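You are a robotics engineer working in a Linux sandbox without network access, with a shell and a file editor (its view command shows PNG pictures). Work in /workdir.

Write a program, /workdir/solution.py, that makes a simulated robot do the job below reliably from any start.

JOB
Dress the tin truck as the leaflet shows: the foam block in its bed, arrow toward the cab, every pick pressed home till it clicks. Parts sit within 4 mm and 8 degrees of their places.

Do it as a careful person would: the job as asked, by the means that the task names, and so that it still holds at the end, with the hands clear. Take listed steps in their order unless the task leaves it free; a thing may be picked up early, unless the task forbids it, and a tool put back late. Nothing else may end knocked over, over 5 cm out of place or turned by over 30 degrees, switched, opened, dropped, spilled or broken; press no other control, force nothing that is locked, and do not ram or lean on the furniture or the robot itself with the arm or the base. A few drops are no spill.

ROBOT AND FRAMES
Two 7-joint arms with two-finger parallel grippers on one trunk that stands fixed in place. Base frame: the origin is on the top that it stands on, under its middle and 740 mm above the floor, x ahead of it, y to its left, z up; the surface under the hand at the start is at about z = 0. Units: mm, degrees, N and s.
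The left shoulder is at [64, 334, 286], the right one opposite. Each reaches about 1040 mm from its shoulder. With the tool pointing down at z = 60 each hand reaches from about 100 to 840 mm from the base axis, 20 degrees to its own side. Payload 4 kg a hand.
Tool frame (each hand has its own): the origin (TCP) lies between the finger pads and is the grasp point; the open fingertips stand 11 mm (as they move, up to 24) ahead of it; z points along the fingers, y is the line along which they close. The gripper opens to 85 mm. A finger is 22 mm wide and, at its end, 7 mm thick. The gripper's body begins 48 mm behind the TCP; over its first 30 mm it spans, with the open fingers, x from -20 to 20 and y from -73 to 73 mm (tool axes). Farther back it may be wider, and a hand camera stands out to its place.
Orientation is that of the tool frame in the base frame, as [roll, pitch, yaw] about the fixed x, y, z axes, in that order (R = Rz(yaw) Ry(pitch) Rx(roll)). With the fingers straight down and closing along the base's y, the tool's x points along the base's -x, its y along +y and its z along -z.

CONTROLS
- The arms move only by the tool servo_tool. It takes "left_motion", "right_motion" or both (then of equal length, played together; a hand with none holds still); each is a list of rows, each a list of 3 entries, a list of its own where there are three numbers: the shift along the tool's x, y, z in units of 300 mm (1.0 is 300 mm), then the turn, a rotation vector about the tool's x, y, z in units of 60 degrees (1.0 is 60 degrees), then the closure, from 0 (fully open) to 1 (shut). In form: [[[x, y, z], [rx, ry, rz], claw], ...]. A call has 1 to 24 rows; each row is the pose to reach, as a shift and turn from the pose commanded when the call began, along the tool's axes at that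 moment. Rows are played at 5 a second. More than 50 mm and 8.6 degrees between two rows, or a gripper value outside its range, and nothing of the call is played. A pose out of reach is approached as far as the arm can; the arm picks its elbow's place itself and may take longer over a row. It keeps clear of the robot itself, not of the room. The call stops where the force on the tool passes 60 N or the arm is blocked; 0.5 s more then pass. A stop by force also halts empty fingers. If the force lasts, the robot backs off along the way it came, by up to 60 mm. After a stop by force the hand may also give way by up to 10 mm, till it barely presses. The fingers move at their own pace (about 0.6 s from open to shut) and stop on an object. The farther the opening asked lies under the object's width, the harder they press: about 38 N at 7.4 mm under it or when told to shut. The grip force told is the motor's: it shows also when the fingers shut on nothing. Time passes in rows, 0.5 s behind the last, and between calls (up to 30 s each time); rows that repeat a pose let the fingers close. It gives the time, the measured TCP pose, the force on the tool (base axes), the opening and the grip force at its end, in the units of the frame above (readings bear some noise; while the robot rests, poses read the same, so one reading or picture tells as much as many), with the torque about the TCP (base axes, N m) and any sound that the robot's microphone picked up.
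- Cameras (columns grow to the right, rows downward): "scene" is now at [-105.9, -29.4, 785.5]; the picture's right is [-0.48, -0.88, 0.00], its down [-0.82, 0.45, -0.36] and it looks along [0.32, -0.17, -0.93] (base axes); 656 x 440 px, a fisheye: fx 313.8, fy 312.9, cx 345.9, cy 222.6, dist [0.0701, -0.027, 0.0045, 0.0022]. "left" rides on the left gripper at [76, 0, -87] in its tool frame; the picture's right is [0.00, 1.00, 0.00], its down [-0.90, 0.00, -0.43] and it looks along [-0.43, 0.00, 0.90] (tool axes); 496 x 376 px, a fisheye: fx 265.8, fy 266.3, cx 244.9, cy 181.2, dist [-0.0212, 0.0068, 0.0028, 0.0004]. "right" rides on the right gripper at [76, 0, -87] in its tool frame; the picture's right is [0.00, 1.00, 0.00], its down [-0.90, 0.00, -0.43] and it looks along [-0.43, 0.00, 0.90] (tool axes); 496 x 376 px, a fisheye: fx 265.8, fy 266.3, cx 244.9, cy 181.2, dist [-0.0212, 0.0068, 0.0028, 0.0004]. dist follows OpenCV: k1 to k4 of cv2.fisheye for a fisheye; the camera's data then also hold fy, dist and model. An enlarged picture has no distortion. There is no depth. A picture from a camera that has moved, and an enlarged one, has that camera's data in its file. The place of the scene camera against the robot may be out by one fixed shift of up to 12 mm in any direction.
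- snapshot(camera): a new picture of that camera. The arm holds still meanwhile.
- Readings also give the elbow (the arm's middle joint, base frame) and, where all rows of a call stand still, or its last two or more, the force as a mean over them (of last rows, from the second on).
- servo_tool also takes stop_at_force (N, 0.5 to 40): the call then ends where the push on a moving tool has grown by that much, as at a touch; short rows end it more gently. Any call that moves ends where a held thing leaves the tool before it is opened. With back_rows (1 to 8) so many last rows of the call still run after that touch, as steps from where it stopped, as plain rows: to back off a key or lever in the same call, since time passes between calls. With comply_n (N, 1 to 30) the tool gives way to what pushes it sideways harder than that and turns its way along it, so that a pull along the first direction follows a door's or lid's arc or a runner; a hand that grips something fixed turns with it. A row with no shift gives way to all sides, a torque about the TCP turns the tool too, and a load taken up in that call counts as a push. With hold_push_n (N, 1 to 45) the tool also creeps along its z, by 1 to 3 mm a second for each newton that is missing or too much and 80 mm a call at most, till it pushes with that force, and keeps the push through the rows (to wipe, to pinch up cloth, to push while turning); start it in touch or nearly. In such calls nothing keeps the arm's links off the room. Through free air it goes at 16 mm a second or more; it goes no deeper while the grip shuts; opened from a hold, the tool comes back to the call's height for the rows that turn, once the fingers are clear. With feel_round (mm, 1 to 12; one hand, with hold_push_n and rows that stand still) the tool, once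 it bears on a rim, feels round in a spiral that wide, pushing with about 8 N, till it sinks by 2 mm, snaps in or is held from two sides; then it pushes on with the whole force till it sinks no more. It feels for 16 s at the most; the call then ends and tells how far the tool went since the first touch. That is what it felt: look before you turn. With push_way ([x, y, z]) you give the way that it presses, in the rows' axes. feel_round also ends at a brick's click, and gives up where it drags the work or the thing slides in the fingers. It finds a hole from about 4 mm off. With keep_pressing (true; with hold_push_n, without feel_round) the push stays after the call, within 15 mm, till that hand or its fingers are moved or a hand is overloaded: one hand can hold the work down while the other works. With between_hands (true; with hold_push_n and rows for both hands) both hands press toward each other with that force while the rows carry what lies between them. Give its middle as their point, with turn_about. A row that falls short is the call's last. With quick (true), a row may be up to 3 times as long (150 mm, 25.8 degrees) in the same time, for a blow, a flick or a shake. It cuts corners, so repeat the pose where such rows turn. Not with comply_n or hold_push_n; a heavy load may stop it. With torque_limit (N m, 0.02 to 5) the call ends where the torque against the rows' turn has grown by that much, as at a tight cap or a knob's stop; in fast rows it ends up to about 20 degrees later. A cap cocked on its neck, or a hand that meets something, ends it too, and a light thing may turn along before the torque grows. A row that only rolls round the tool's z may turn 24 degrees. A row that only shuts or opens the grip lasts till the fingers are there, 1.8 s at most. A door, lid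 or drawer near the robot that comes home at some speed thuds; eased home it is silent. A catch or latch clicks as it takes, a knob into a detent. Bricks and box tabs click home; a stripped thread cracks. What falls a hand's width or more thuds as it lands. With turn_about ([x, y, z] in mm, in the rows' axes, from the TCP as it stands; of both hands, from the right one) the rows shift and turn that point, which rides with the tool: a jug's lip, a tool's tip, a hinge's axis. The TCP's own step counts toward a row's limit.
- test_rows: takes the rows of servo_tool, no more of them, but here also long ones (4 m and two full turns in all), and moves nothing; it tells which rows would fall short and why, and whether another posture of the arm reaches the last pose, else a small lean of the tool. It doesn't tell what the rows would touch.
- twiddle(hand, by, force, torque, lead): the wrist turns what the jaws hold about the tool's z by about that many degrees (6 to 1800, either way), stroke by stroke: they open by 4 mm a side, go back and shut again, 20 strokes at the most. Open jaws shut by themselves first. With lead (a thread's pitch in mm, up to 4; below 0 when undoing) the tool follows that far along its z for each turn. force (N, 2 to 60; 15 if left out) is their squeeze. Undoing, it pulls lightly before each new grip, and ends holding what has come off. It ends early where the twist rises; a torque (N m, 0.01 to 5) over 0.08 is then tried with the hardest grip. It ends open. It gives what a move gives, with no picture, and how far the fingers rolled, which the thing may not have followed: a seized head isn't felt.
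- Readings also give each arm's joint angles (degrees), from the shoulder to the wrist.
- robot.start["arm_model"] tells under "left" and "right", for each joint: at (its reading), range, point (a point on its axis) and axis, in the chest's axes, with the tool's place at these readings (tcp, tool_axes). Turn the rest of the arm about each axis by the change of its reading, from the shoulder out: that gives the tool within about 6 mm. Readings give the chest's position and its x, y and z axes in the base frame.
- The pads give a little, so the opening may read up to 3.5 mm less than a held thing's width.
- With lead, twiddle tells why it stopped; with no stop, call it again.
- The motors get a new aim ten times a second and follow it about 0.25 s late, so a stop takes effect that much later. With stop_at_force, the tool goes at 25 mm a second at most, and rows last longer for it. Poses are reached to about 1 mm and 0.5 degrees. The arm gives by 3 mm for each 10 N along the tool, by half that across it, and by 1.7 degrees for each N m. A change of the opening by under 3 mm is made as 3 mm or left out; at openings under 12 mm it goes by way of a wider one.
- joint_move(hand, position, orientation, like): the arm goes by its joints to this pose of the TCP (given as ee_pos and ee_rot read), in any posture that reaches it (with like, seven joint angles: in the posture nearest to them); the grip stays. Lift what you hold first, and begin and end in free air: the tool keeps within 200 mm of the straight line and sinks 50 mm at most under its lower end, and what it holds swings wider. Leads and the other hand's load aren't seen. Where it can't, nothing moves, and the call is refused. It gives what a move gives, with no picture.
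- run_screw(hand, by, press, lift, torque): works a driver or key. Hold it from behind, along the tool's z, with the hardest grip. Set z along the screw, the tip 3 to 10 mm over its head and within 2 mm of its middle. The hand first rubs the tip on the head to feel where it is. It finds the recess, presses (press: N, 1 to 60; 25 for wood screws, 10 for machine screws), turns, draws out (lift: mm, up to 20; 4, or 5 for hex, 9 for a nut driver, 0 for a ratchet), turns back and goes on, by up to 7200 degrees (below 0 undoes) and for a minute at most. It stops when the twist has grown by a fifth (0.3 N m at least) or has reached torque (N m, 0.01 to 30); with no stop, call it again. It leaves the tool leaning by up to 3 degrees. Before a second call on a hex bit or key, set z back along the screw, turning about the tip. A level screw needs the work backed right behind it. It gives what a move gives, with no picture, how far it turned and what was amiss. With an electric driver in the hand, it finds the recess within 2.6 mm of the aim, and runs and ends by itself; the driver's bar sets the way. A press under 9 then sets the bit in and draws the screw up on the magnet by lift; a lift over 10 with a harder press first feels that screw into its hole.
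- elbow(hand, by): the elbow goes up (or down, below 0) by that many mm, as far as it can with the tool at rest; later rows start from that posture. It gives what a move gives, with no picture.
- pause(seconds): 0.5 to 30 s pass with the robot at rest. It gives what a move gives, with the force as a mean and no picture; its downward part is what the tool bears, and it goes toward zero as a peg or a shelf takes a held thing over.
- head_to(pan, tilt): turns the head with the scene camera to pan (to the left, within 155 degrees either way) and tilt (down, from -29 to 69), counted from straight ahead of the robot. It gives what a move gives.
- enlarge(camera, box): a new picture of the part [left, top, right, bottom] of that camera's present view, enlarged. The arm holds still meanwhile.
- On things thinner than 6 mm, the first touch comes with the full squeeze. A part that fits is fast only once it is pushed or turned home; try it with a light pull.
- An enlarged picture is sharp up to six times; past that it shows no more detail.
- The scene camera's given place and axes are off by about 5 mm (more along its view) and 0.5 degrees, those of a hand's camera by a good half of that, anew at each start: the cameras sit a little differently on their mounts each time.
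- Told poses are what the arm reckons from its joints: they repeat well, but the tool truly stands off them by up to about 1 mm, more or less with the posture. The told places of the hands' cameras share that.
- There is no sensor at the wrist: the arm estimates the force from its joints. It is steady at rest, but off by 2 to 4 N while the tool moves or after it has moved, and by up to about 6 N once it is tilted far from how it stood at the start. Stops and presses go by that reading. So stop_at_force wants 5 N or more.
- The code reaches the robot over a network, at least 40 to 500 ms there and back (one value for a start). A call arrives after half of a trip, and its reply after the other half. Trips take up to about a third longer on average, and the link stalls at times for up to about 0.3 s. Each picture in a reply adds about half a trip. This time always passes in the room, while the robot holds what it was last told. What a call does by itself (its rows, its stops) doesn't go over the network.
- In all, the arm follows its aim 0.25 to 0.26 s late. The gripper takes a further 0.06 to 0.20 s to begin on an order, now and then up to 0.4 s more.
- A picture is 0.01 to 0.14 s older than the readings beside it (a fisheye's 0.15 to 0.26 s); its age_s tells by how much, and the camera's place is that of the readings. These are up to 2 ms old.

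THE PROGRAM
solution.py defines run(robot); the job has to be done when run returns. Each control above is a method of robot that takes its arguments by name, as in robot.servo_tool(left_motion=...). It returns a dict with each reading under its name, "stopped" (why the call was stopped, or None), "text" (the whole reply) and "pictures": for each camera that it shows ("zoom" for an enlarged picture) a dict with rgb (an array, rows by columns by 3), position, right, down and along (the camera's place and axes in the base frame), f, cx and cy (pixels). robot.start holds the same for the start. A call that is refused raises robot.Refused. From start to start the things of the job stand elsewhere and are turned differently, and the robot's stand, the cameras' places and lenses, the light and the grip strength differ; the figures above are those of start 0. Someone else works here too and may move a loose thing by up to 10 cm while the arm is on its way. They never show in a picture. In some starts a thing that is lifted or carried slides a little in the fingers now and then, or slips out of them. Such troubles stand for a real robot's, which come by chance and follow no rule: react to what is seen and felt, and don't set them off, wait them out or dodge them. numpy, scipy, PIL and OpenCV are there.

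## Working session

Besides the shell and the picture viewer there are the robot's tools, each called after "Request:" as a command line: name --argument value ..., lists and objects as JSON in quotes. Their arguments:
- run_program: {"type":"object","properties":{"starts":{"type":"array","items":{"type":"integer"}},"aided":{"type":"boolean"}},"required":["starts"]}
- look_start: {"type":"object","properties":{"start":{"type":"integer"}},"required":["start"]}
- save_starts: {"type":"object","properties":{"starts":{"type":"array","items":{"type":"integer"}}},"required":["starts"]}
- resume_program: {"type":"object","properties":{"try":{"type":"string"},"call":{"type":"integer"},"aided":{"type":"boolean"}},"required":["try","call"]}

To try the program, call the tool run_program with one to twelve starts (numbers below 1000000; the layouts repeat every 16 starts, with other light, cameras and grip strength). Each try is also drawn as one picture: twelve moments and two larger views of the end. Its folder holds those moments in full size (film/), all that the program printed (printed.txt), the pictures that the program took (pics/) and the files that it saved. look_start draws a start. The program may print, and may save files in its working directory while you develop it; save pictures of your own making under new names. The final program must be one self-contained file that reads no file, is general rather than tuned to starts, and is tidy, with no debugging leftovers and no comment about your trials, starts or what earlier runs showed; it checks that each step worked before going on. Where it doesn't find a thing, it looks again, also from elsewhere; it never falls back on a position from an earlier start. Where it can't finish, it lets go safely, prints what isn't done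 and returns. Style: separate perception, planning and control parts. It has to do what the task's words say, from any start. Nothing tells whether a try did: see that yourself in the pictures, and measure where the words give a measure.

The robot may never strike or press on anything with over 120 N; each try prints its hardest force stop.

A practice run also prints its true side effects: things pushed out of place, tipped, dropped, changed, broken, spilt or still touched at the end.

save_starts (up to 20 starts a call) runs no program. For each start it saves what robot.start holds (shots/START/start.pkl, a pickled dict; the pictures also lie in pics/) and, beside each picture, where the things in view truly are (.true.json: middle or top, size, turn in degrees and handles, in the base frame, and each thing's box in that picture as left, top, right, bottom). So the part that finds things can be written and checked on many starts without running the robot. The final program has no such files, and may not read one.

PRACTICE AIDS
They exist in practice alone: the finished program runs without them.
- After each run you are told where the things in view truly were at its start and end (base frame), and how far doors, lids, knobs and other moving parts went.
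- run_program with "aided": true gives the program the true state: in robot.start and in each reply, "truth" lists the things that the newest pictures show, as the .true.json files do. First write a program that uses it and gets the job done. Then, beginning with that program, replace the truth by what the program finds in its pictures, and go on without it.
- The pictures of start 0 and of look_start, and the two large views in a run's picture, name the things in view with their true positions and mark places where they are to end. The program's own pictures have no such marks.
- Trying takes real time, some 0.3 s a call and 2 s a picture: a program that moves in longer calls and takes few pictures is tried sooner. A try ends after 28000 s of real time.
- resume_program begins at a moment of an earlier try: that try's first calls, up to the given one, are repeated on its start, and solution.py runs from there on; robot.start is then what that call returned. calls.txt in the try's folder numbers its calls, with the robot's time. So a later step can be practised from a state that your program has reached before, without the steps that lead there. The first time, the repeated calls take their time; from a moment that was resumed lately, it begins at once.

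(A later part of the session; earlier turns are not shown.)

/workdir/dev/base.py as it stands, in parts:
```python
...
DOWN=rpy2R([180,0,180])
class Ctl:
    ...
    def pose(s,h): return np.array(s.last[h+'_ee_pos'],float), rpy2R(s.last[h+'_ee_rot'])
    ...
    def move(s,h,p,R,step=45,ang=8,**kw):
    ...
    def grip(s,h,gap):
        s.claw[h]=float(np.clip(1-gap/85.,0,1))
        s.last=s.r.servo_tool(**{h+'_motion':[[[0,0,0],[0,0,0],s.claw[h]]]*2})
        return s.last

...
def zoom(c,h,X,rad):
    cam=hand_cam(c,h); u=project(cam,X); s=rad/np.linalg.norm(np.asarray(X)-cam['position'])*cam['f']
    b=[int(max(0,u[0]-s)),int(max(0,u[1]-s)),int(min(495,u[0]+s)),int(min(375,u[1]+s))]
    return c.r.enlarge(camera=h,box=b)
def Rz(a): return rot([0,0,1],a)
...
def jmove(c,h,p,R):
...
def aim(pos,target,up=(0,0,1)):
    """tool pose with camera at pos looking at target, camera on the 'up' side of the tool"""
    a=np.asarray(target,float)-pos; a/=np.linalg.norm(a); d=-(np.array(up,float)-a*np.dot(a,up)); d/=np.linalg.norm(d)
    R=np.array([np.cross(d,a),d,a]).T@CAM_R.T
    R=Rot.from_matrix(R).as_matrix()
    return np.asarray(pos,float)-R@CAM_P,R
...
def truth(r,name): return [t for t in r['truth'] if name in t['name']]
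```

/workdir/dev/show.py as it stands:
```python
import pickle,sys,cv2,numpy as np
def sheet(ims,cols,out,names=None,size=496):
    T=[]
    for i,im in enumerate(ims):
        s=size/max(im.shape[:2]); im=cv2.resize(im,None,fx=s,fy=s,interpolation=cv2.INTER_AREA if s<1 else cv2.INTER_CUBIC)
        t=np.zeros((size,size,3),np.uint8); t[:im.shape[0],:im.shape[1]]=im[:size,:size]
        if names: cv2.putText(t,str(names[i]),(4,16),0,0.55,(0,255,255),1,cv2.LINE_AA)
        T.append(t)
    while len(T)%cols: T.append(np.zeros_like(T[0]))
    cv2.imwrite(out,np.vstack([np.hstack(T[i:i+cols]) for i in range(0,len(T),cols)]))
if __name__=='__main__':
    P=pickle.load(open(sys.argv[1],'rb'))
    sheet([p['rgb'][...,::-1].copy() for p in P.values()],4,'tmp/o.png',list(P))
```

View /workdir/tmp/o.png

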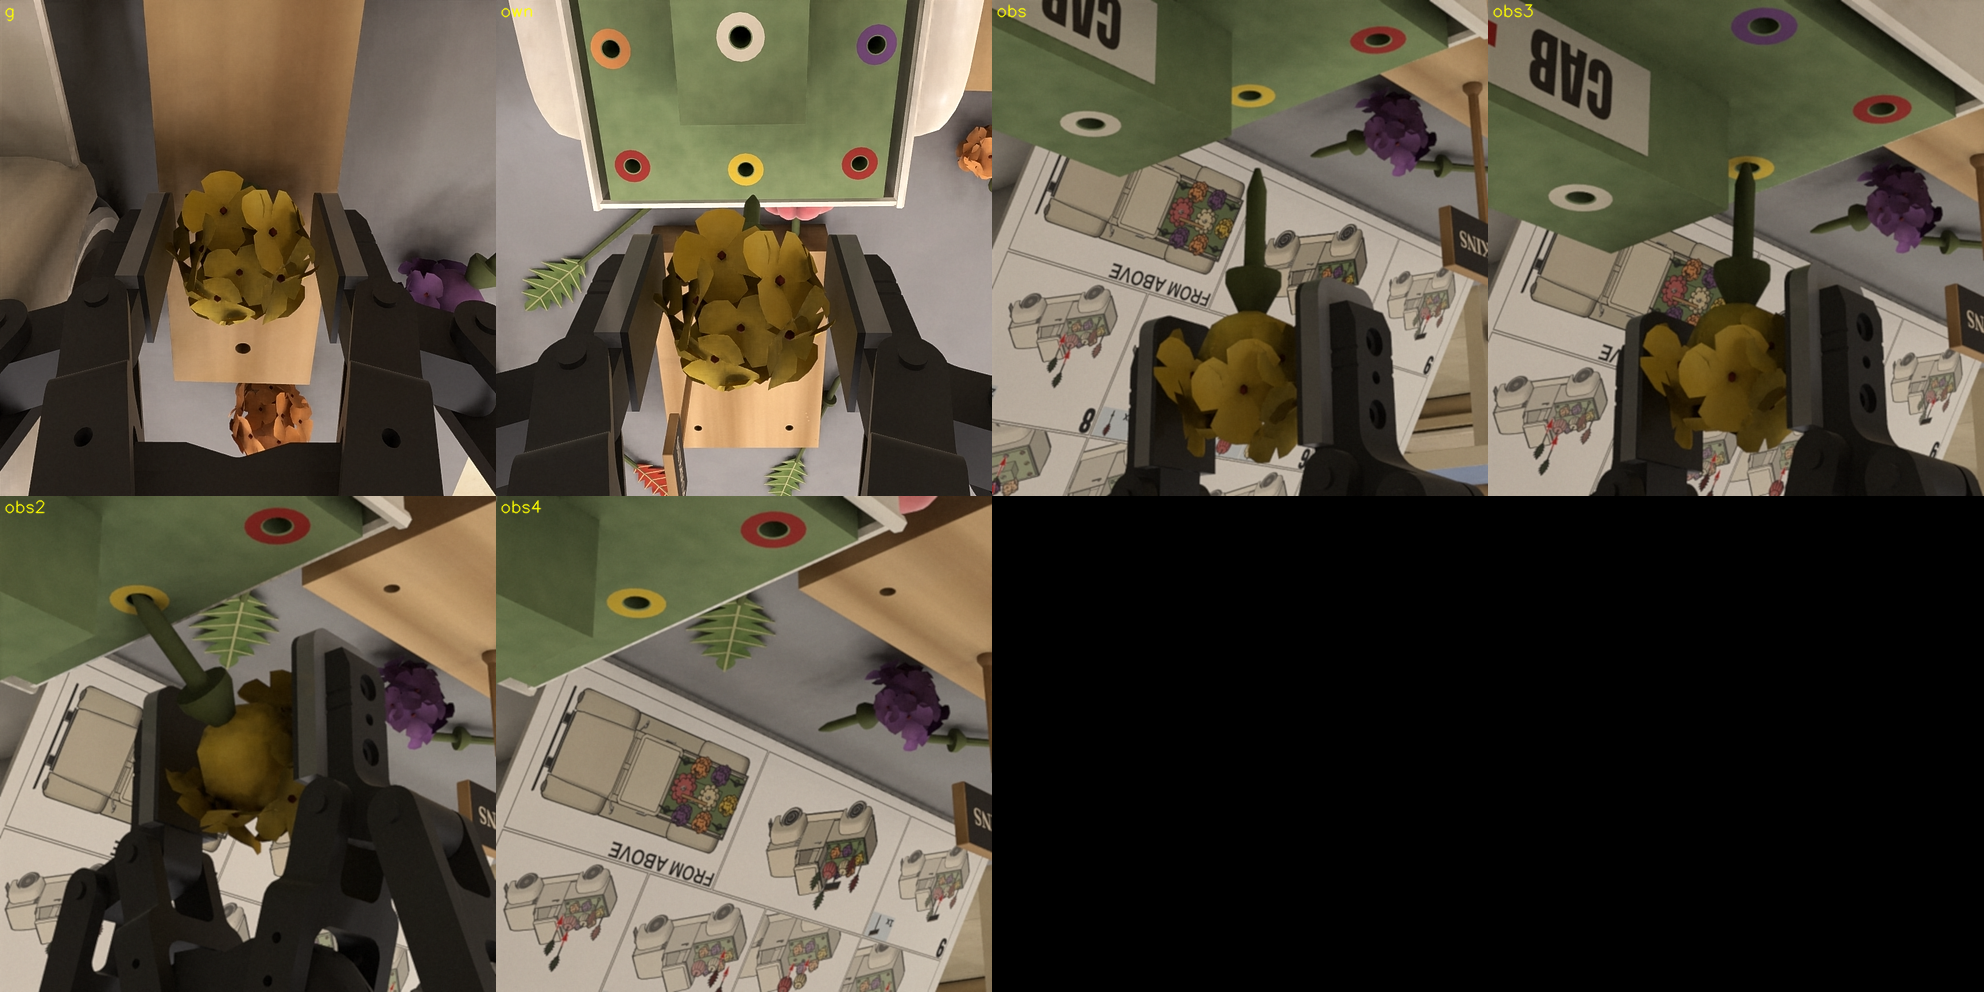

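```bash
cd /workdir; head -14 runs/009_start6/calls.txt | tail -8; cat > dev/e6.py <<'EOF'
def run(robot):
    c=Ctl(robot); P={}
    robot.start.setdefault('pictures',{})
    robot.start['pictures']['left']=robot.start['pictures']['right']=robot.snapshot(camera='right')['pictures']['right']
    def keep(n,r):
        P[n]=dict(r['pictures']['zoom'],L=c.pose('left'),R=c.pose('right'),truth=r['truth'])
        print(n,[(t['centre'],t['tilt']) for t in truth(r,'yellow')+truth(r,'foam')])
    def say(r,n=''): print(n,r['right_ee_pos'],r['right_wrist_force'],r['right_finger_gap'],r['right_grasp_force'],r['stopped'],r.get('heard',''))
    R=Rz(-90)@DOWN
    Y=np.array([492,-202,0.])
    c.move('right',Y+[0,0,300],R)
    c.grip('right',65)
    c.move('right',Y+[0,0,66],R,step=30)
    say(c.grip('right',0))
    c.move('right',Y+[0,0,130],R,step=10)
    H=np.array([348,-234,46.])+Rz(91.2)@[-67.5,0,85]
    c.move('right',Y+[0,0,260],R)
    c.move('right',H+[0,0,80],R)
    jmove(c,'left',*aim([520,-160,270],H+[0,0,20],(0,0,-1)))
    c.move('right',H+[0,0,64],R)
    def rel(*ds):
        rows=[];p=np.zeros(3)
        for d,n in ds:
            for k in range(n): rows.append([list(R.T@(p+np.array(d)*(k+1)/n)/300),[0,0,0],1])
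            p=p+d
        c.last=robot.servo_tool(right_motion=rows); return c.last
    keep('own',zoom(c,'right',H+[0,0,20],40)); keep('obs',zoom(c,'left',H+[0,0,10],40))
    rel(([-4,0,0],1))
    good=[]
    for i in range(7):
        say(c.last,'up%d'%i)
        r=rel(([0,0,-7],4),([0,0,0],2)); say(r,'   down')
        if r['right_wrist_force'][2]<3.5:
            r=rel(([0,0,-4],3),([0,0,0],2)); say(r,'   deeper')
            if r['right_wrist_force'][2]<5: good.append(i)
            rel(([0,0,11],2),([0.8,0,0],1),([0,0,0],1))
        else: rel(([0,0,7],2),([0.8,0,0],1),([0,0,0],1))
    keep('own2',zoom(c,'right',H+[0,0,20],40)); keep('obs2',zoom(c,'left',H+[0,0,10],40))
    if good:
        rel(([-0.8*(7-np.mean(good)),0,0],2))
        say(rel(([0,0,-12],6),([0,0,0],2)))
        for i in range(22):
            r=rel(([0,0,-(3 if i<4 else 1)],1),([0,0,0],2)); say(r)
            if r['right_wrist_force'][2]>28 or r.get('heard'): break
        print(r['text'][-300:])
        keep('obs3',zoom(c,'left',H+[0,0,20],60))
        say(c.grip('right',55))
        c.move('right',H+[0,0,150],R)
        keep('obs4',zoom(c,'left',H+[0,0,20],60))
    pickle.dump(P,open('p.pkl','wb'))
EOF
cat dev/base.py dev/e6.py > solution.py
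```

```text
7 19.9 s pause
8 20.0 s enlarge
9 27.7 s joint_move
10 28.6 s servo_tool
11 28.7 s enlarge
12 33.3 s servo_tool
13 34.7 s servo_tool
14 36.0 s servo_tool
```

Request:
resume_program --try "runs/008_start6" --call 14 --aided true

```text
start 6: the program ran to its end; ended at 124 s after 59 calls; force stops 0; side effects: none; picture: runs/010_start6/film.png
truly, at the start (base frame, mm): bare tin truck middle [345.0, -102.0, 124.0], turned 91.0 degrees; floral foam block middle [529.0, -515.0, 56.0], turned -67.0 degrees; orange blossom pick middle [509.0, -359.0, 23.0], turned -70.0 degrees; orange blossom pick middle [584.0, -104.0, 23.0], turned 88.0 degrees; purple blossom pick middle [221.0, -550.0, 23.0], turned 179.0 degrees; purple blossom pick middle [586.0, -248.0, 23.0], turned 56.0 degrees; yellow blossom pick middle [492.0, -202.0, 41.0], turned 89.0 degrees; short red leaf pick middle [239.0, -676.0, 6.0], turned 34.0 degrees; short red leaf pick middle [520.0, 241.0, 6.0], turned -39.0 degrees; tall green leaf pick middle [404.0, -643.0, 6.0], turned -14.0 degrees; tall green leaf pick middle [245.0, -423.0, 6.0], turned -48.0 degrees; pink pumpkin pick middle [380.0, -366.0, 27.0], turned -171.0 degrees; cream pumpkin pick middle [607.0, 1.0, 26.0], turned 132.0 degrees; black sign pick middle [308.0, -511.0, 69.0], turned 91.0 degrees; bare truck rear wheels middle [349.0, -245.0, 40.0], turned to -0.0 degrees (shut 0.0, open 360.0); bare truck front wheels middle [342.0, 30.0, 40.0], turned to -0.0 degrees (shut 0.0, open 360.0)
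truly, at the end (base frame, mm): bare tin truck middle [345.0, -103.0, 124.0], turned 91.0 degrees; floral foam block middle [347.0, -233.0, 102.0], turned 91.0 degrees; orange blossom pick middle [509.0, -359.0, 23.0], turned -70.0 degrees; orange blossom pick middle [584.0, -104.0, 23.0], turned 88.0 degrees; purple blossom pick middle [221.0, -550.0, 23.0], turned 179.0 degrees; purple blossom pick middle [586.0, -248.0, 23.0], turned 56.0 degrees; yellow blossom pick middle [348.0, -301.0, 138.0], turned 89.0 degrees; short red leaf pick middle [239.0, -676.0, 6.0], turned 34.0 degrees; short red leaf pick middle [520.0, 241.0, 6.0], turned -39.0 degrees; tall green leaf pick middle [404.0, -643.0, 6.0], turned -14.0 degrees; tall green leaf pick middle [245.0, -423.0, 6.0], turned -48.0 degrees; pink pumpkin pick middle [380.0, -366.0, 27.0], turned -171.0 degrees; cream pumpkin pick middle [607.0, 1.0, 26.0], turned 132.0 degrees; black sign pick middle [308.0, -511.0, 69.0], turned 91.0 degrees; bare truck rear wheels middle [348.0, -246.0, 40.0], turned to -2.1 degrees (shut 0.0, open 360.0); long pick rack middle [495.0, -89.0, 17.0], turned 89.0 degrees
truly, parts that move: bare truck rear wheels turns from 0 (shut) to 360 (open) degrees: -0 at the start, -3.9 to -0 on the way, -2.1 at the end; bare truck front wheels turns from 0 (shut) to 360 (open) degrees: -0 at the start, -0 to -0 on the way, -0 at the end
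up3 [347.7, -302.1, 195.1] [0.0, 0.2, -0.4] 45.1 24.7 None 
   down [347.6, -301.2, 188.8] [0.3, 0.9, 0.3] 45.1 24.8 None 
   deeper [347.8, -301.2, 184.6] [-0.4, -1.5, 0.1] 45.1 25.0 None 
up4 [348.3, -301.3, 195.8] [-0.7, 1.9, -0.7] 45.1 24.6 None 
   down [348.4, -301.5, 188.8] [-0.2, 0.6, 0.0] 45.1 24.7 None 
   deeper [348.7, -301.7, 184.1] [-1.0, 2.5, 1.6] 45.1 24.0 None 
up5 [349.3, -301.0, 195.7] [0.8, 0.6, -1.2] 45.1 24.5 None 
   down [348.9, -301.7, 188.4] [-1.5, 1.7, 1.2] 45.1 24.6 None 
   deeper [349.5, -301.3, 184.7] [-1.1, 1.8, 1.2] 45.1 24.7 None 
up6 [349.6, -301.5, 195.5] [-1.8, 0.7, 0.1] 45.1 24.4 None 
   down [349.9, -301.6, 188.7] [-1.1, 0.9, 0.5] 45.1 24.6 None 
   deeper [349.9, -301.8, 184.4] [0.7, 0.0, 0.9] 45.1 24.7 None 
own2 [([351.0, -301.0, 173.0], 3), ([349.0, -234.0, 102.0], 0)]
obs2 [([351.0, -301.0, 173.0], 3), ([349.0, -234.0, 102.0], 0)]
 [347.6, -301.4, 183.6] [-0.6, 0.9, 0.2] 45.1 24.6 None 
 [347.5, -301.1, 180.2] [0.6, -0.9, -0.9] 45.1 24.7 None 
 [347.9, -301.3, 177.4] [0.3, -0.1, 1.3] 45.1 23.9 None 
 [348.0, -301.4, 174.3] [-0.8, 0.1, 1.5] 45.1 24.0 None 
 [347.7, -301.3, 171.3] [0.7, 1.2, -0.6] 45.1 24.3 None 
 [348.0, -301.2, 170.4] [1.6, 0.7, 1.7] 45.1 24.7 None 
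 [347.9, -301.1, 169.2] [2.1, 0.6, 0.3] 45.1 24.7 None 
 [347.7, -301.2, 168.2] [0.2, 0.8, 0.7] 45.1 24.2 None 
 [347.6, -301.1, 167.3] [-0.3, -0.1, -1.6] 45.1 24.5 None 
 [347.7, -301.0, 166.5] [-0.3, 1.2, 1.2] 45.1 24.3 None 
 [347.8, -301.0, 166.0] [-0.3, 1.4, 2.4] 45.1 23.9 None 
 [347.8, -301.4, 165.6] [-0.5, 1.2, 3.5] 45.1 24.8 None 
 [347.8, -301.2, 165.3] [-1.3, 1.2, 4.1] 45.1 24.0 None 
 [347.9, -301.2, 164.8] [-1.4, 1.1, 4.8] 45.1 24.6 None 
 [347.8, -301.3, 162.4] [-1.1, 0.9, 3.8] 45.1 24.5 None 
 [348.0, -301.3, 162.0] [-1.4, 2.0, 6.9] 45.1 24.4 None 
 [348.1, -301.3, 161.9] [-1.7, 1.9, 7.9] 45.1 24.5 None 
 [348.7, -301.0, 160.2] [1.0, 1.6, 5.1] 45.1 24.3 None snap
joint angles: [60.1, 18.5, 68.8, 127.8, -23.6, 48.3, 114.1]
right_elbow: [136.8, -213.8, 683.0]
right joints allow a turn about the tool's z of: [350.0, -80.0]
chest position: [-0.1, 0.1, 285.9]
chest axes: [[1.0, 0.0, 0.0], [0.0, 1.0, 0.0], [0.0, 0.0, 1.0]]
head pan, tilt: [-41.5, 50.2]
heard: snap
obs3 [([348.0, -301.0, 138.0], 2), ([347.0, -233.0, 102.0], 0)]
 [348.5, -300.9, 160.4] [1.2, 0.9, 0.5] 55.7 0.0 None 
move right [ 349. -301.  281.] err [-1.6 -0.6 -2. ] 0.6 [83.4, -7.9, 71.7, 114.4, 8.4, 67.8, 75.1]
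obs4 [([348.0, -301.0, 138.0], 0), ([347.0, -233.0, 102.0], 0)]
```

```bash
cd /workdir; d=$(ls -d runs/* | tail -1); python3 dev/show.py $d/p.pkl; cat $d/printed.txt | cut -c1-200 | head -45
```

```text
move right [ 492. -202.  300.] err [ 0.  -0.4  1. ] 0.4 [56.1, 29.1, 64.4, 84.1, -26.0, 83.4, 98.6]
move right [ 492. -202.   66.] err [0.8 0.1 3. ] 0.6 [48.7, 46.2, 51.7, 104.8, -45.4, 52.9, 114.0]
 [490.9, -202.2, 65.1] [-1.0, 0.6, -0.5] 45.6 24.8 None 
move right [ 492. -202.  130.] err [0.4 0.7 1.6] 0.2 [51.8, 40.0, 56.3, 102.0, -38.6, 59.4, 109.3]
move right [ 492. -202.  260.] err [-0.1 -0.8 -0.1] 0.2 [56.7, 31.1, 64.5, 90.2, -28.6, 76.7, 101.2]
move right [ 349. -301.  211.] err [-0.5  0.4 -1. ] 0.2 [73.3, 10.7, 78.6, 122.9, -12.7, 55.6, 102.4]
jmove left [ 433. -232.  245.] err [ 0.2 -0.4 -0. ] 0.3 [ 38.  61. -11.  30. -27.  94. -85.] [38.9, 60.8, -8.4, 29.2, -28.8, 94.6, -83.9] None 12.2
move right [ 349. -301.  195.] err [ 0.3 -0.1  0.3] 0.3 [68.0, 13.3, 74.9, 124.2, -16.2, 53.7, 106.5]
own [([350.0, -301.0, 173.0], 4), ([347.0, -235.0, 102.0], 0)]
obs [([350.0, -301.0, 173.0], 4), ([347.0, -235.0, 102.0], 0)]
up0 [344.9, -301.7, 195.5] [0.4, -0.9, -1.8] 45.1 24.4 None 
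   down [345.6, -301.7, 188.6] [0.0, 1.0, -1.3] 45.1 24.4 None 
   deeper [345.2, -301.0, 184.6] [0.6, 0.0, 0.8] 45.1 24.4 None 
up1 [346.0, -301.4, 195.8] [-1.3, -1.7, -1.8] 45.1 24.8 None 
   down [346.1, -301.3, 188.5] [0.8, 0.5, -0.5] 45.1 24.2 None 
   deeper [346.1, -301.7, 184.6] [0.0, 1.3, -0.4] 45.1 24.7 None 
up2 [347.2, -301.2, 195.7] [-1.1, 1.4, -0.5] 45.1 24.5 None 
   down [346.6, -301.6, 188.6] [-1.9, 0.7, 0.0] 45.1 24.8 None 
   deeper [347.0, -301.4, 184.9] [-0.5, -0.3, -0.6] 45.1 24.6 None 
up3 [347.7, -302.1, 195.1] [0.0, 0.2, -0.4] 45.1 24.7 None 
   down [347.6, -301.2, 188.8] [0.3, 0.9, 0.3] 45.1 24.8 None 
   deeper [347.8, -301.2, 184.6] [-0.4, -1.5, 0.1] 45.1 25.0 None 
up4 [348.3, -301.3, 195.8] [-0.7, 1.9, -0.7] 45.1 24.6 None 
   down [348.4, -301.5, 188.8] [-0.2, 0.6, 0.0] 45.1 24.7 None 
   deeper [348.7, -301.7, 184.1] [-1.0, 2.5, 1.6] 45.1 24.0 None 
up5 [349.3, -301.0, 195.7] [0.8, 0.6, -1.2] 45.1 24.5 None 
   down [348.9, -301.7, 188.4] [-1.5, 1.7, 1.2] 45.1 24.6 None 
   deeper [349.5, -301.3, 184.7] [-1.1, 1.8, 1.2] 45.1 24.7 None 
up6 [349.6, -301.5, 195.5] [-1.8, 0.7, 0.1] 45.1 24.4 None 
   down [349.9, -301.6, 188.7] [-1.1, 0.9, 0.5] 45.1 24.6 None 
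   deeper [349.9, -301.8, 184.4] [0.7, 0.0, 0.9] 45.1 24.7 None 
own2 [([351.0, -301.0, 173.0], 3), ([349.0, -234.0, 102.0], 0)]
obs2 [([351.0, -301.0, 173.0], 3), ([349.0, -234.0, 102.0], 0)]
 [347.6, -301.4, 183.6] [-0.6, 0.9, 0.2] 45.1 24.6 None 
 [347.5, -301.1, 180.2] [0.6, -0.9, -0.9] 45.1 24.7 None 
 [347.9, -301.3, 177.4] [0.3, -0.1, 1.3] 45.1 23.9 None 
 [348.0, -301.4, 174.3] [-0.8, 0.1, 1.5] 45.1 24.0 None 
 [347.7, -301.3, 171.3] [0.7, 1.2, -0.6] 45.1 24.3 None 
 [348.0, -301.2, 170.4] [1.6, 0.7, 1.7] 45.1 24.7 None 
 [347.9, -301.1, 169.2] [2.1, 0.6, 0.3] 45.1 24.7 None 
 [347.7, -301.2, 168.2] [0.2, 0.8, 0.7] 45.1 24.2 None 
 [347.6, -301.1, 167.3] [-0.3, -0.1, -1.6] 45.1 24.5 None 
 [347.7, -301.0, 166.5] [-0.3, 1.2, 1.2] 45.1 24.3 None 
 [347.8, -301.0, 166.0] [-0.3, 1.4, 2.4] 45.1 23.9 None 
 [347.8, -301.4, 165.6] [-0.5, 1.2, 3.5] 45.1 24.8 None 
```

```bash
cd /workdir; mkdir -p src; cat > src/10_geometry.py <<'EOF'
# =============================================================================
# Geometry: poses are 4 x 4 matrices (or stacks of them), in mm and degrees
# =============================================================================

X, Y, Z = np.eye(3)


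def unit(v):
    v = np.asarray(v, float)
    return v / np.maximum(np.linalg.norm(v, axis=-1, keepdims=True), 1e-12)


def pose(rotation=np.eye(3), position=(0, 0, 0)):
    rotation, position = np.asarray(rotation, float), np.asarray(position, float)
    out = np.zeros(np.broadcast_shapes(rotation.shape[:-2], position.shape[:-1]) + (4, 4))
    out[..., :3, :3], out[..., :3, 3], out[..., 3, 3] = rotation, position, 1
    return out


def shift(position):
    return pose(position=position)


def turn(axis, degrees):
    vector = unit(axis) * np.asarray(degrees, float)[..., None]
    matrix = Rotation.from_rotvec(vector.reshape(-1, 3), degrees=True).as_matrix()
    return pose(matrix.reshape(vector.shape[:-1] + (3, 3)))


def nudge(step):
    """The small motion given by a shift and a rotation vector."""
    return pose(Rotation.from_rotvec(step[3:6], degrees=True).as_matrix(), step[:3])


def upright(x, y, yaw, z=0.0):
    return shift(np.stack(np.broadcast_arrays(x, y, z), -1)) @ turn(Z, yaw)


def inverse(frame):
    back = np.swapaxes(frame[..., :3, :3], -1, -2)
    return pose(back, -(back @ frame[..., :3, 3:])[..., 0])


def place(frame, points):
    """Points given in `frame`, in the frame's parent."""
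    points = np.asarray(points, float)
    if points.ndim == 1:
        return frame[..., :3, :3] @ points + frame[..., :3, 3]
    return points @ np.swapaxes(frame[..., :3, :3], -1, -2) + frame[..., None, :3, 3]


def place_balls(frame, balls):
    centres = place(frame, balls[:, :3])
    return np.concatenate([centres, np.broadcast_to(balls[:, 3:], centres.shape[:-1] + (1,))], -1)


def frame_along(axis, origin, x_hint=X):
    """A frame whose z is `axis` and whose x is as near to `x_hint` as can be."""
    z = unit(axis)
    y = unit(np.cross(z, np.asarray(x_hint, float) + 1e-6 * np.array([0.3, 0.9, 0.5])))
    return pose(np.stack([np.cross(y, z), y, z], -1), origin)


def yaw_of(frame):
    return np.degrees(np.arctan2(frame[..., 1, 0], frame[..., 0, 0]))


def angle_between(a, b):
    return np.degrees(np.arccos(np.clip(np.sum(unit(a) * unit(b), -1), -1, 1)))


def apart(a, b):
    """Distance and angle between two poses."""
    trace = np.sum(a[..., :3, :3] * b[..., :3, :3], (-1, -2))
    return (np.linalg.norm(a[..., :3, 3] - b[..., :3, 3], axis=-1),
            np.degrees(np.arccos(np.clip((trace - 1) / 2, -1, 1))))


def between(a, b, shares):
    """Poses on the straight way from a to b."""
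    step, shares = inverse(a) @ b, np.asarray(shares, float)[:, None]
    vector = Rotation.from_matrix(step[:3, :3]).as_rotvec()
    return a @ pose(Rotation.from_rotvec(shares * vector).as_matrix(), shares * step[:3, 3])


def chain(start, end, radius, count):
    """Balls (x, y, z, radius) along a line."""
    centres = np.linspace(np.asarray(start, float), np.asarray(end, float), count, axis=-2)
    return np.concatenate([centres, np.full(centres.shape[:-1] + (1,), float(radius))], -1)


def grid(*axes):
    return np.stack(np.meshgrid(*axes, indexing="ij"), -1).reshape(-1, len(axes)).astype(float)
EOF
cat > src/20_robot.py <<'EOF'
# =============================================================================
# Model of the robot
# =============================================================================

HANDS = ("right", "left")
OTHER = {"left": "right", "right": "left"}
SHOULDER = {"left": np.array([60.0, 330.0, 286.0]), "right": np.array([60.0, -330.0, 286.0])}
JOINT_SIGN = {"left": np.array([-1, 1, 1, 1, 1, 1, 1.0]), "right": np.array([1, 1, -1, 1, -1, 1, -1.0])}
JOINT_LOW = np.array([-175, -126, -175, 2, -175, 5, -175.0])     # the wrist is never flipped
JOINT_HIGH = np.array([175, 126, 175, 145, 175, 117, 175.0])
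UPPER_ARM, FOREARM, HAND_LENGTH = 420.8, 314.3, 309.5
SWIVELS = np.array([0, -15, 15, -30, 30, -50, 50.0])
FLANGE = turn(Z, 180.0)
FULL_GAP = 85.0
CAMERA_MOUNT = pose(np.array([[0, -0.9027, -0.4303], [1, 0, 0], [0, -0.4303, 0.9027]]), (76, 0, -87))
HEAD_MAST = np.vstack([chain((0, 0, 30), (10, 0, 130), 58, 3), chain((-15, 0, 170), (-160, 0, 760), 42, 12),
                       [(-125, 0, 800, 85)]])


def forward(hand, joints):
    """Tool pose, elbow and wrist for joint angles."""
    q = np.moveaxis(np.asarray(joints, float) * JOINT_SIGN[hand], -1, 0)
    elbow = shift(SHOULDER[hand]) @ turn(Z, q[0]) @ turn(Y, q[1]) @ turn(Z, q[2]) @ shift(Z * UPPER_ARM)
    wrist = elbow @ turn(Y, q[3]) @ shift(Z * FOREARM)
    tool = wrist @ turn(Z, q[4]) @ turn(Y, q[5]) @ turn(Z, q[6]) @ shift(Z * HAND_LENGTH) @ FLANGE
    return tool, elbow[..., :3, 3], wrist[..., :3, 3]


def postures(hand, tools, swivels=SWIVELS):
    """Joint angles (..., swivel, 7) for tool poses, and each posture's room to its joint limits."""
    reach = (tools[..., :3, 3] - HAND_LENGTH * tools[..., :3, 2] - SHOULDER[hand])[..., None, :]
    length = np.linalg.norm(reach, axis=-1, keepdims=True)
    cosine = (length ** 2 - UPPER_ARM ** 2 - FOREARM ** 2) / (2 * UPPER_ARM * FOREARM)
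    along = reach / length
    up = unit(Z - along * along[..., 2:])
    swivel = np.radians(swivels)[..., None]
    out = up * np.cos(swivel) + np.cross(along, up) * np.sin(swivel)
    run = np.clip((length ** 2 + UPPER_ARM ** 2 - FOREARM ** 2) / (2 * length * UPPER_ARM), -1, 1)
    z, y = along * run + out * np.sqrt(1 - run ** 2), np.cross(out, along)
    x = np.cross(y, z)
    side = np.where(x[..., 2] <= 0, 1.0, -1.0)
    q1 = np.arctan2(side * z[..., 1], side * z[..., 0])
    q2 = side * np.arccos(np.clip(z[..., 2], -1, 1))
    q3 = np.arctan2(side * y[..., 2], -side * x[..., 2])
    q4 = np.broadcast_to(np.arccos(np.clip(cosine, -1, 1)), x.shape[:-1] + (1,))
    forearm = np.stack([x * np.cos(q4) - z * np.sin(q4), y, x * np.sin(q4) + z * np.cos(q4)], -2)
    wrist = forearm @ (tools @ FLANGE)[..., None, :3, :3]
    q5 = np.arctan2(wrist[..., 1, 2], wrist[..., 0, 2])
    q6 = np.arccos(np.clip(wrist[..., 2, 2], -1, 1))
    q7 = np.arctan2(wrist[..., 2, 1], -wrist[..., 2, 0])
    joints = np.degrees(np.stack([q1, q2, q3, q4[..., 0], q5, q6, q7], -1)) * JOINT_SIGN[hand]
    return joints, joint_room(joints)


def joint_room(joints):
    room = np.minimum(joints - JOINT_LOW, JOINT_HIGH - joints)
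    room[..., 3] = np.minimum(room[..., 3], joints[..., 3] - 14)     # a stretched arm has no reserve
    return room.min(-1)


def swivel_of(hand, joints):
    _, elbow, wrist = forward(hand, joints)
    along = unit(wrist - SHOULDER[hand])
    up, arm = unit(Z - along * along[2]), elbow - SHOULDER[hand]
    return np.degrees(np.arctan2(arm @ np.cross(along, up), arm @ up))


def fingertip(gap):
    """How far the fingertips stand ahead of the TCP."""
    return -33.2 + np.sqrt(57.2 ** 2 - (gap / 2 - 5.2) ** 2)


@functools.lru_cache(maxsize=None)
def hand_balls(gap):
    """The gripper with its camera as balls in the tool frame."""
    half, tip = gap / 2, fingertip(gap)
    crank = (0, 55 + 7 * min(1, gap / 45), -63 - 25 * gap / FULL_GAP)
    finger = np.vstack([
        grid([-10.5, 10.5], [half + 0.5, half + 6.5], [tip - 0.5], [0.5]),
        grid([-7.5, 0, 7.5], [half + 3.5], tip - np.array([3.5, 11, 20, 31]), [3.6]),
        grid([-2.5, 2.5], [half + 6.7], tip - np.array([12, 22, 33]), [6.6]),
        grid([-7, 7], [half + 8], [tip - 45], [8]),
        *(chain((x, half + 24, tip - 50), np.add(crank, (x, 0, 0)), 8.5, 4) for x in (-6, 6)),
        *(chain((x, half + 7, tip - 58), (x, 14, -76), 8, 3) for x in (-12, 12))])
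    body = np.vstack([grid([0], [-10, 10], [-62], [16]), grid([0], [-25, 0, 25], [-84], [19]),
                      grid([-20, 20], [-17, 17], [-116], [16]), chain((0, 0, -135), (0, 0, -200), 40, 3),
                      grid([-45], [-9, 9], [-96, -112], [15]), [(80, 0, -101, 20), (52, 0, -118, 10)],
                      grid([62], [-28, 0, 28], [-156], [22])])
    return np.vstack([finger, finger * (1, -1, 1, 1), body])


def arm_balls(hand, joints):
    """Tool pose, and the links from shoulder to gripper as balls."""
    tool, elbow, wrist = forward(hand, joints)
    shoulder = np.broadcast_to(SHOULDER[hand], elbow.shape)
    links = np.concatenate([chain(shoulder, elbow, 54, 7)[..., 1:, :], chain(elbow, wrist, 50, 6)[..., 1:, :],
                            chain(wrist, wrist + 80 * tool[..., :3, 2], 45, 3)[..., 1:, :]], -2)
    return tool, links


def column_balls(hand):
    return chain(SHOULDER[hand] * (1, 1, 0) + 20 * Z, SHOULDER[hand], 56, 7)
EOF
cat > tmp/t.py <<'EOF'
import functools,numpy as np,pickle
from scipy.spatial.transform import Rotation
exec(open('src/10_geometry.py').read());exec(open('src/20_robot.py').read())
np.set_printoptions(precision=1,suppress=True,linewidth=150)
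for s in (0,1,5):
    st=pickle.load(open(f'shots/{s}/start.pkl','rb'))
    for h in HANDS:
        q=np.array(st[h+'_joint angles']); T,e,w=forward(h,q); print(T[:3,3]-st[h+'_ee_pos'],e-st[h+'_elbow'],Rotation.from_matrix(T[:3,:3]).as_euler('xyz',degrees=True),st[h+'_ee_rot'])
        Q,r=postures(h,T,np.array([swivel_of(h,q)])); print(q,Q,r)
print(len(hand_balls(40)))
EOF
python3 tmp/t.py
```

```text
[-12.2   1.1   5.9] [-9.4  5.5  3. ] [-179.9    0.2 -179.9] [-179.9, 0.1, 180.0]
[  27.2   26.1   67.1   82.9  -24.    86.4 -140.8] [[  27.2   26.1   67.1   82.9  -24.    86.4 -140.8]] [30.6]
[0.6 2.  0.6] [-3.7 -3.3  0.1] [-180.     0.   179.9] [180.0, 0.0, 179.9]
[ 42.8  32.4   3.5  45.1  -1.9 102.5 139.8] [[ 42.8  32.4   3.5  45.1  -1.9 102.5 139.8]] [14.5]
[-1.1  1.5  0.6] [5.4 2.5 0.6] [-179.9   -0.   179.9] [-179.9, 0.0, 179.9]
[-77.6   4.1   8.6  85.6  -0.6  90.2 -93.9] [[-77.6   4.1   8.6  85.6  -0.6  90.2 -93.9]] [26.8]
[ 1.5  0.3 -0.5] [-2.1 -5.1 -0.3] [-180.     0.1 -180. ] [-180.0, 0.0, 180.0]
[ 30.8  39.9  -6.9  40.9   4.5  99.3 144.6] [[ 30.8  39.9  -6.9  40.9   4.5  99.3 144.6]] [17.7]
[-13.2  -2.8   2.9] [-10.4   3.    2. ] [-180.     0.1  180. ] [180.0, 0.1, -180.0]
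[  42.5   12.4   67.5   94.3  -11.6   81.  -153.7] [[  42.5   12.4   67.5   94.3  -11.6   81.  -153.7]] [21.3]
[ 1.1  0.9 -0.2] [-3.2 -4.9 -0.5] [-180.     0.   179.9] [-180.0, 0.0, -180.0]
[ 36.   27.4  -1.9  49.6   0.9 103.  142.6] [[ 36.   27.4  -1.9  49.6   0.9 103.  142.6]] [14.]
97
```

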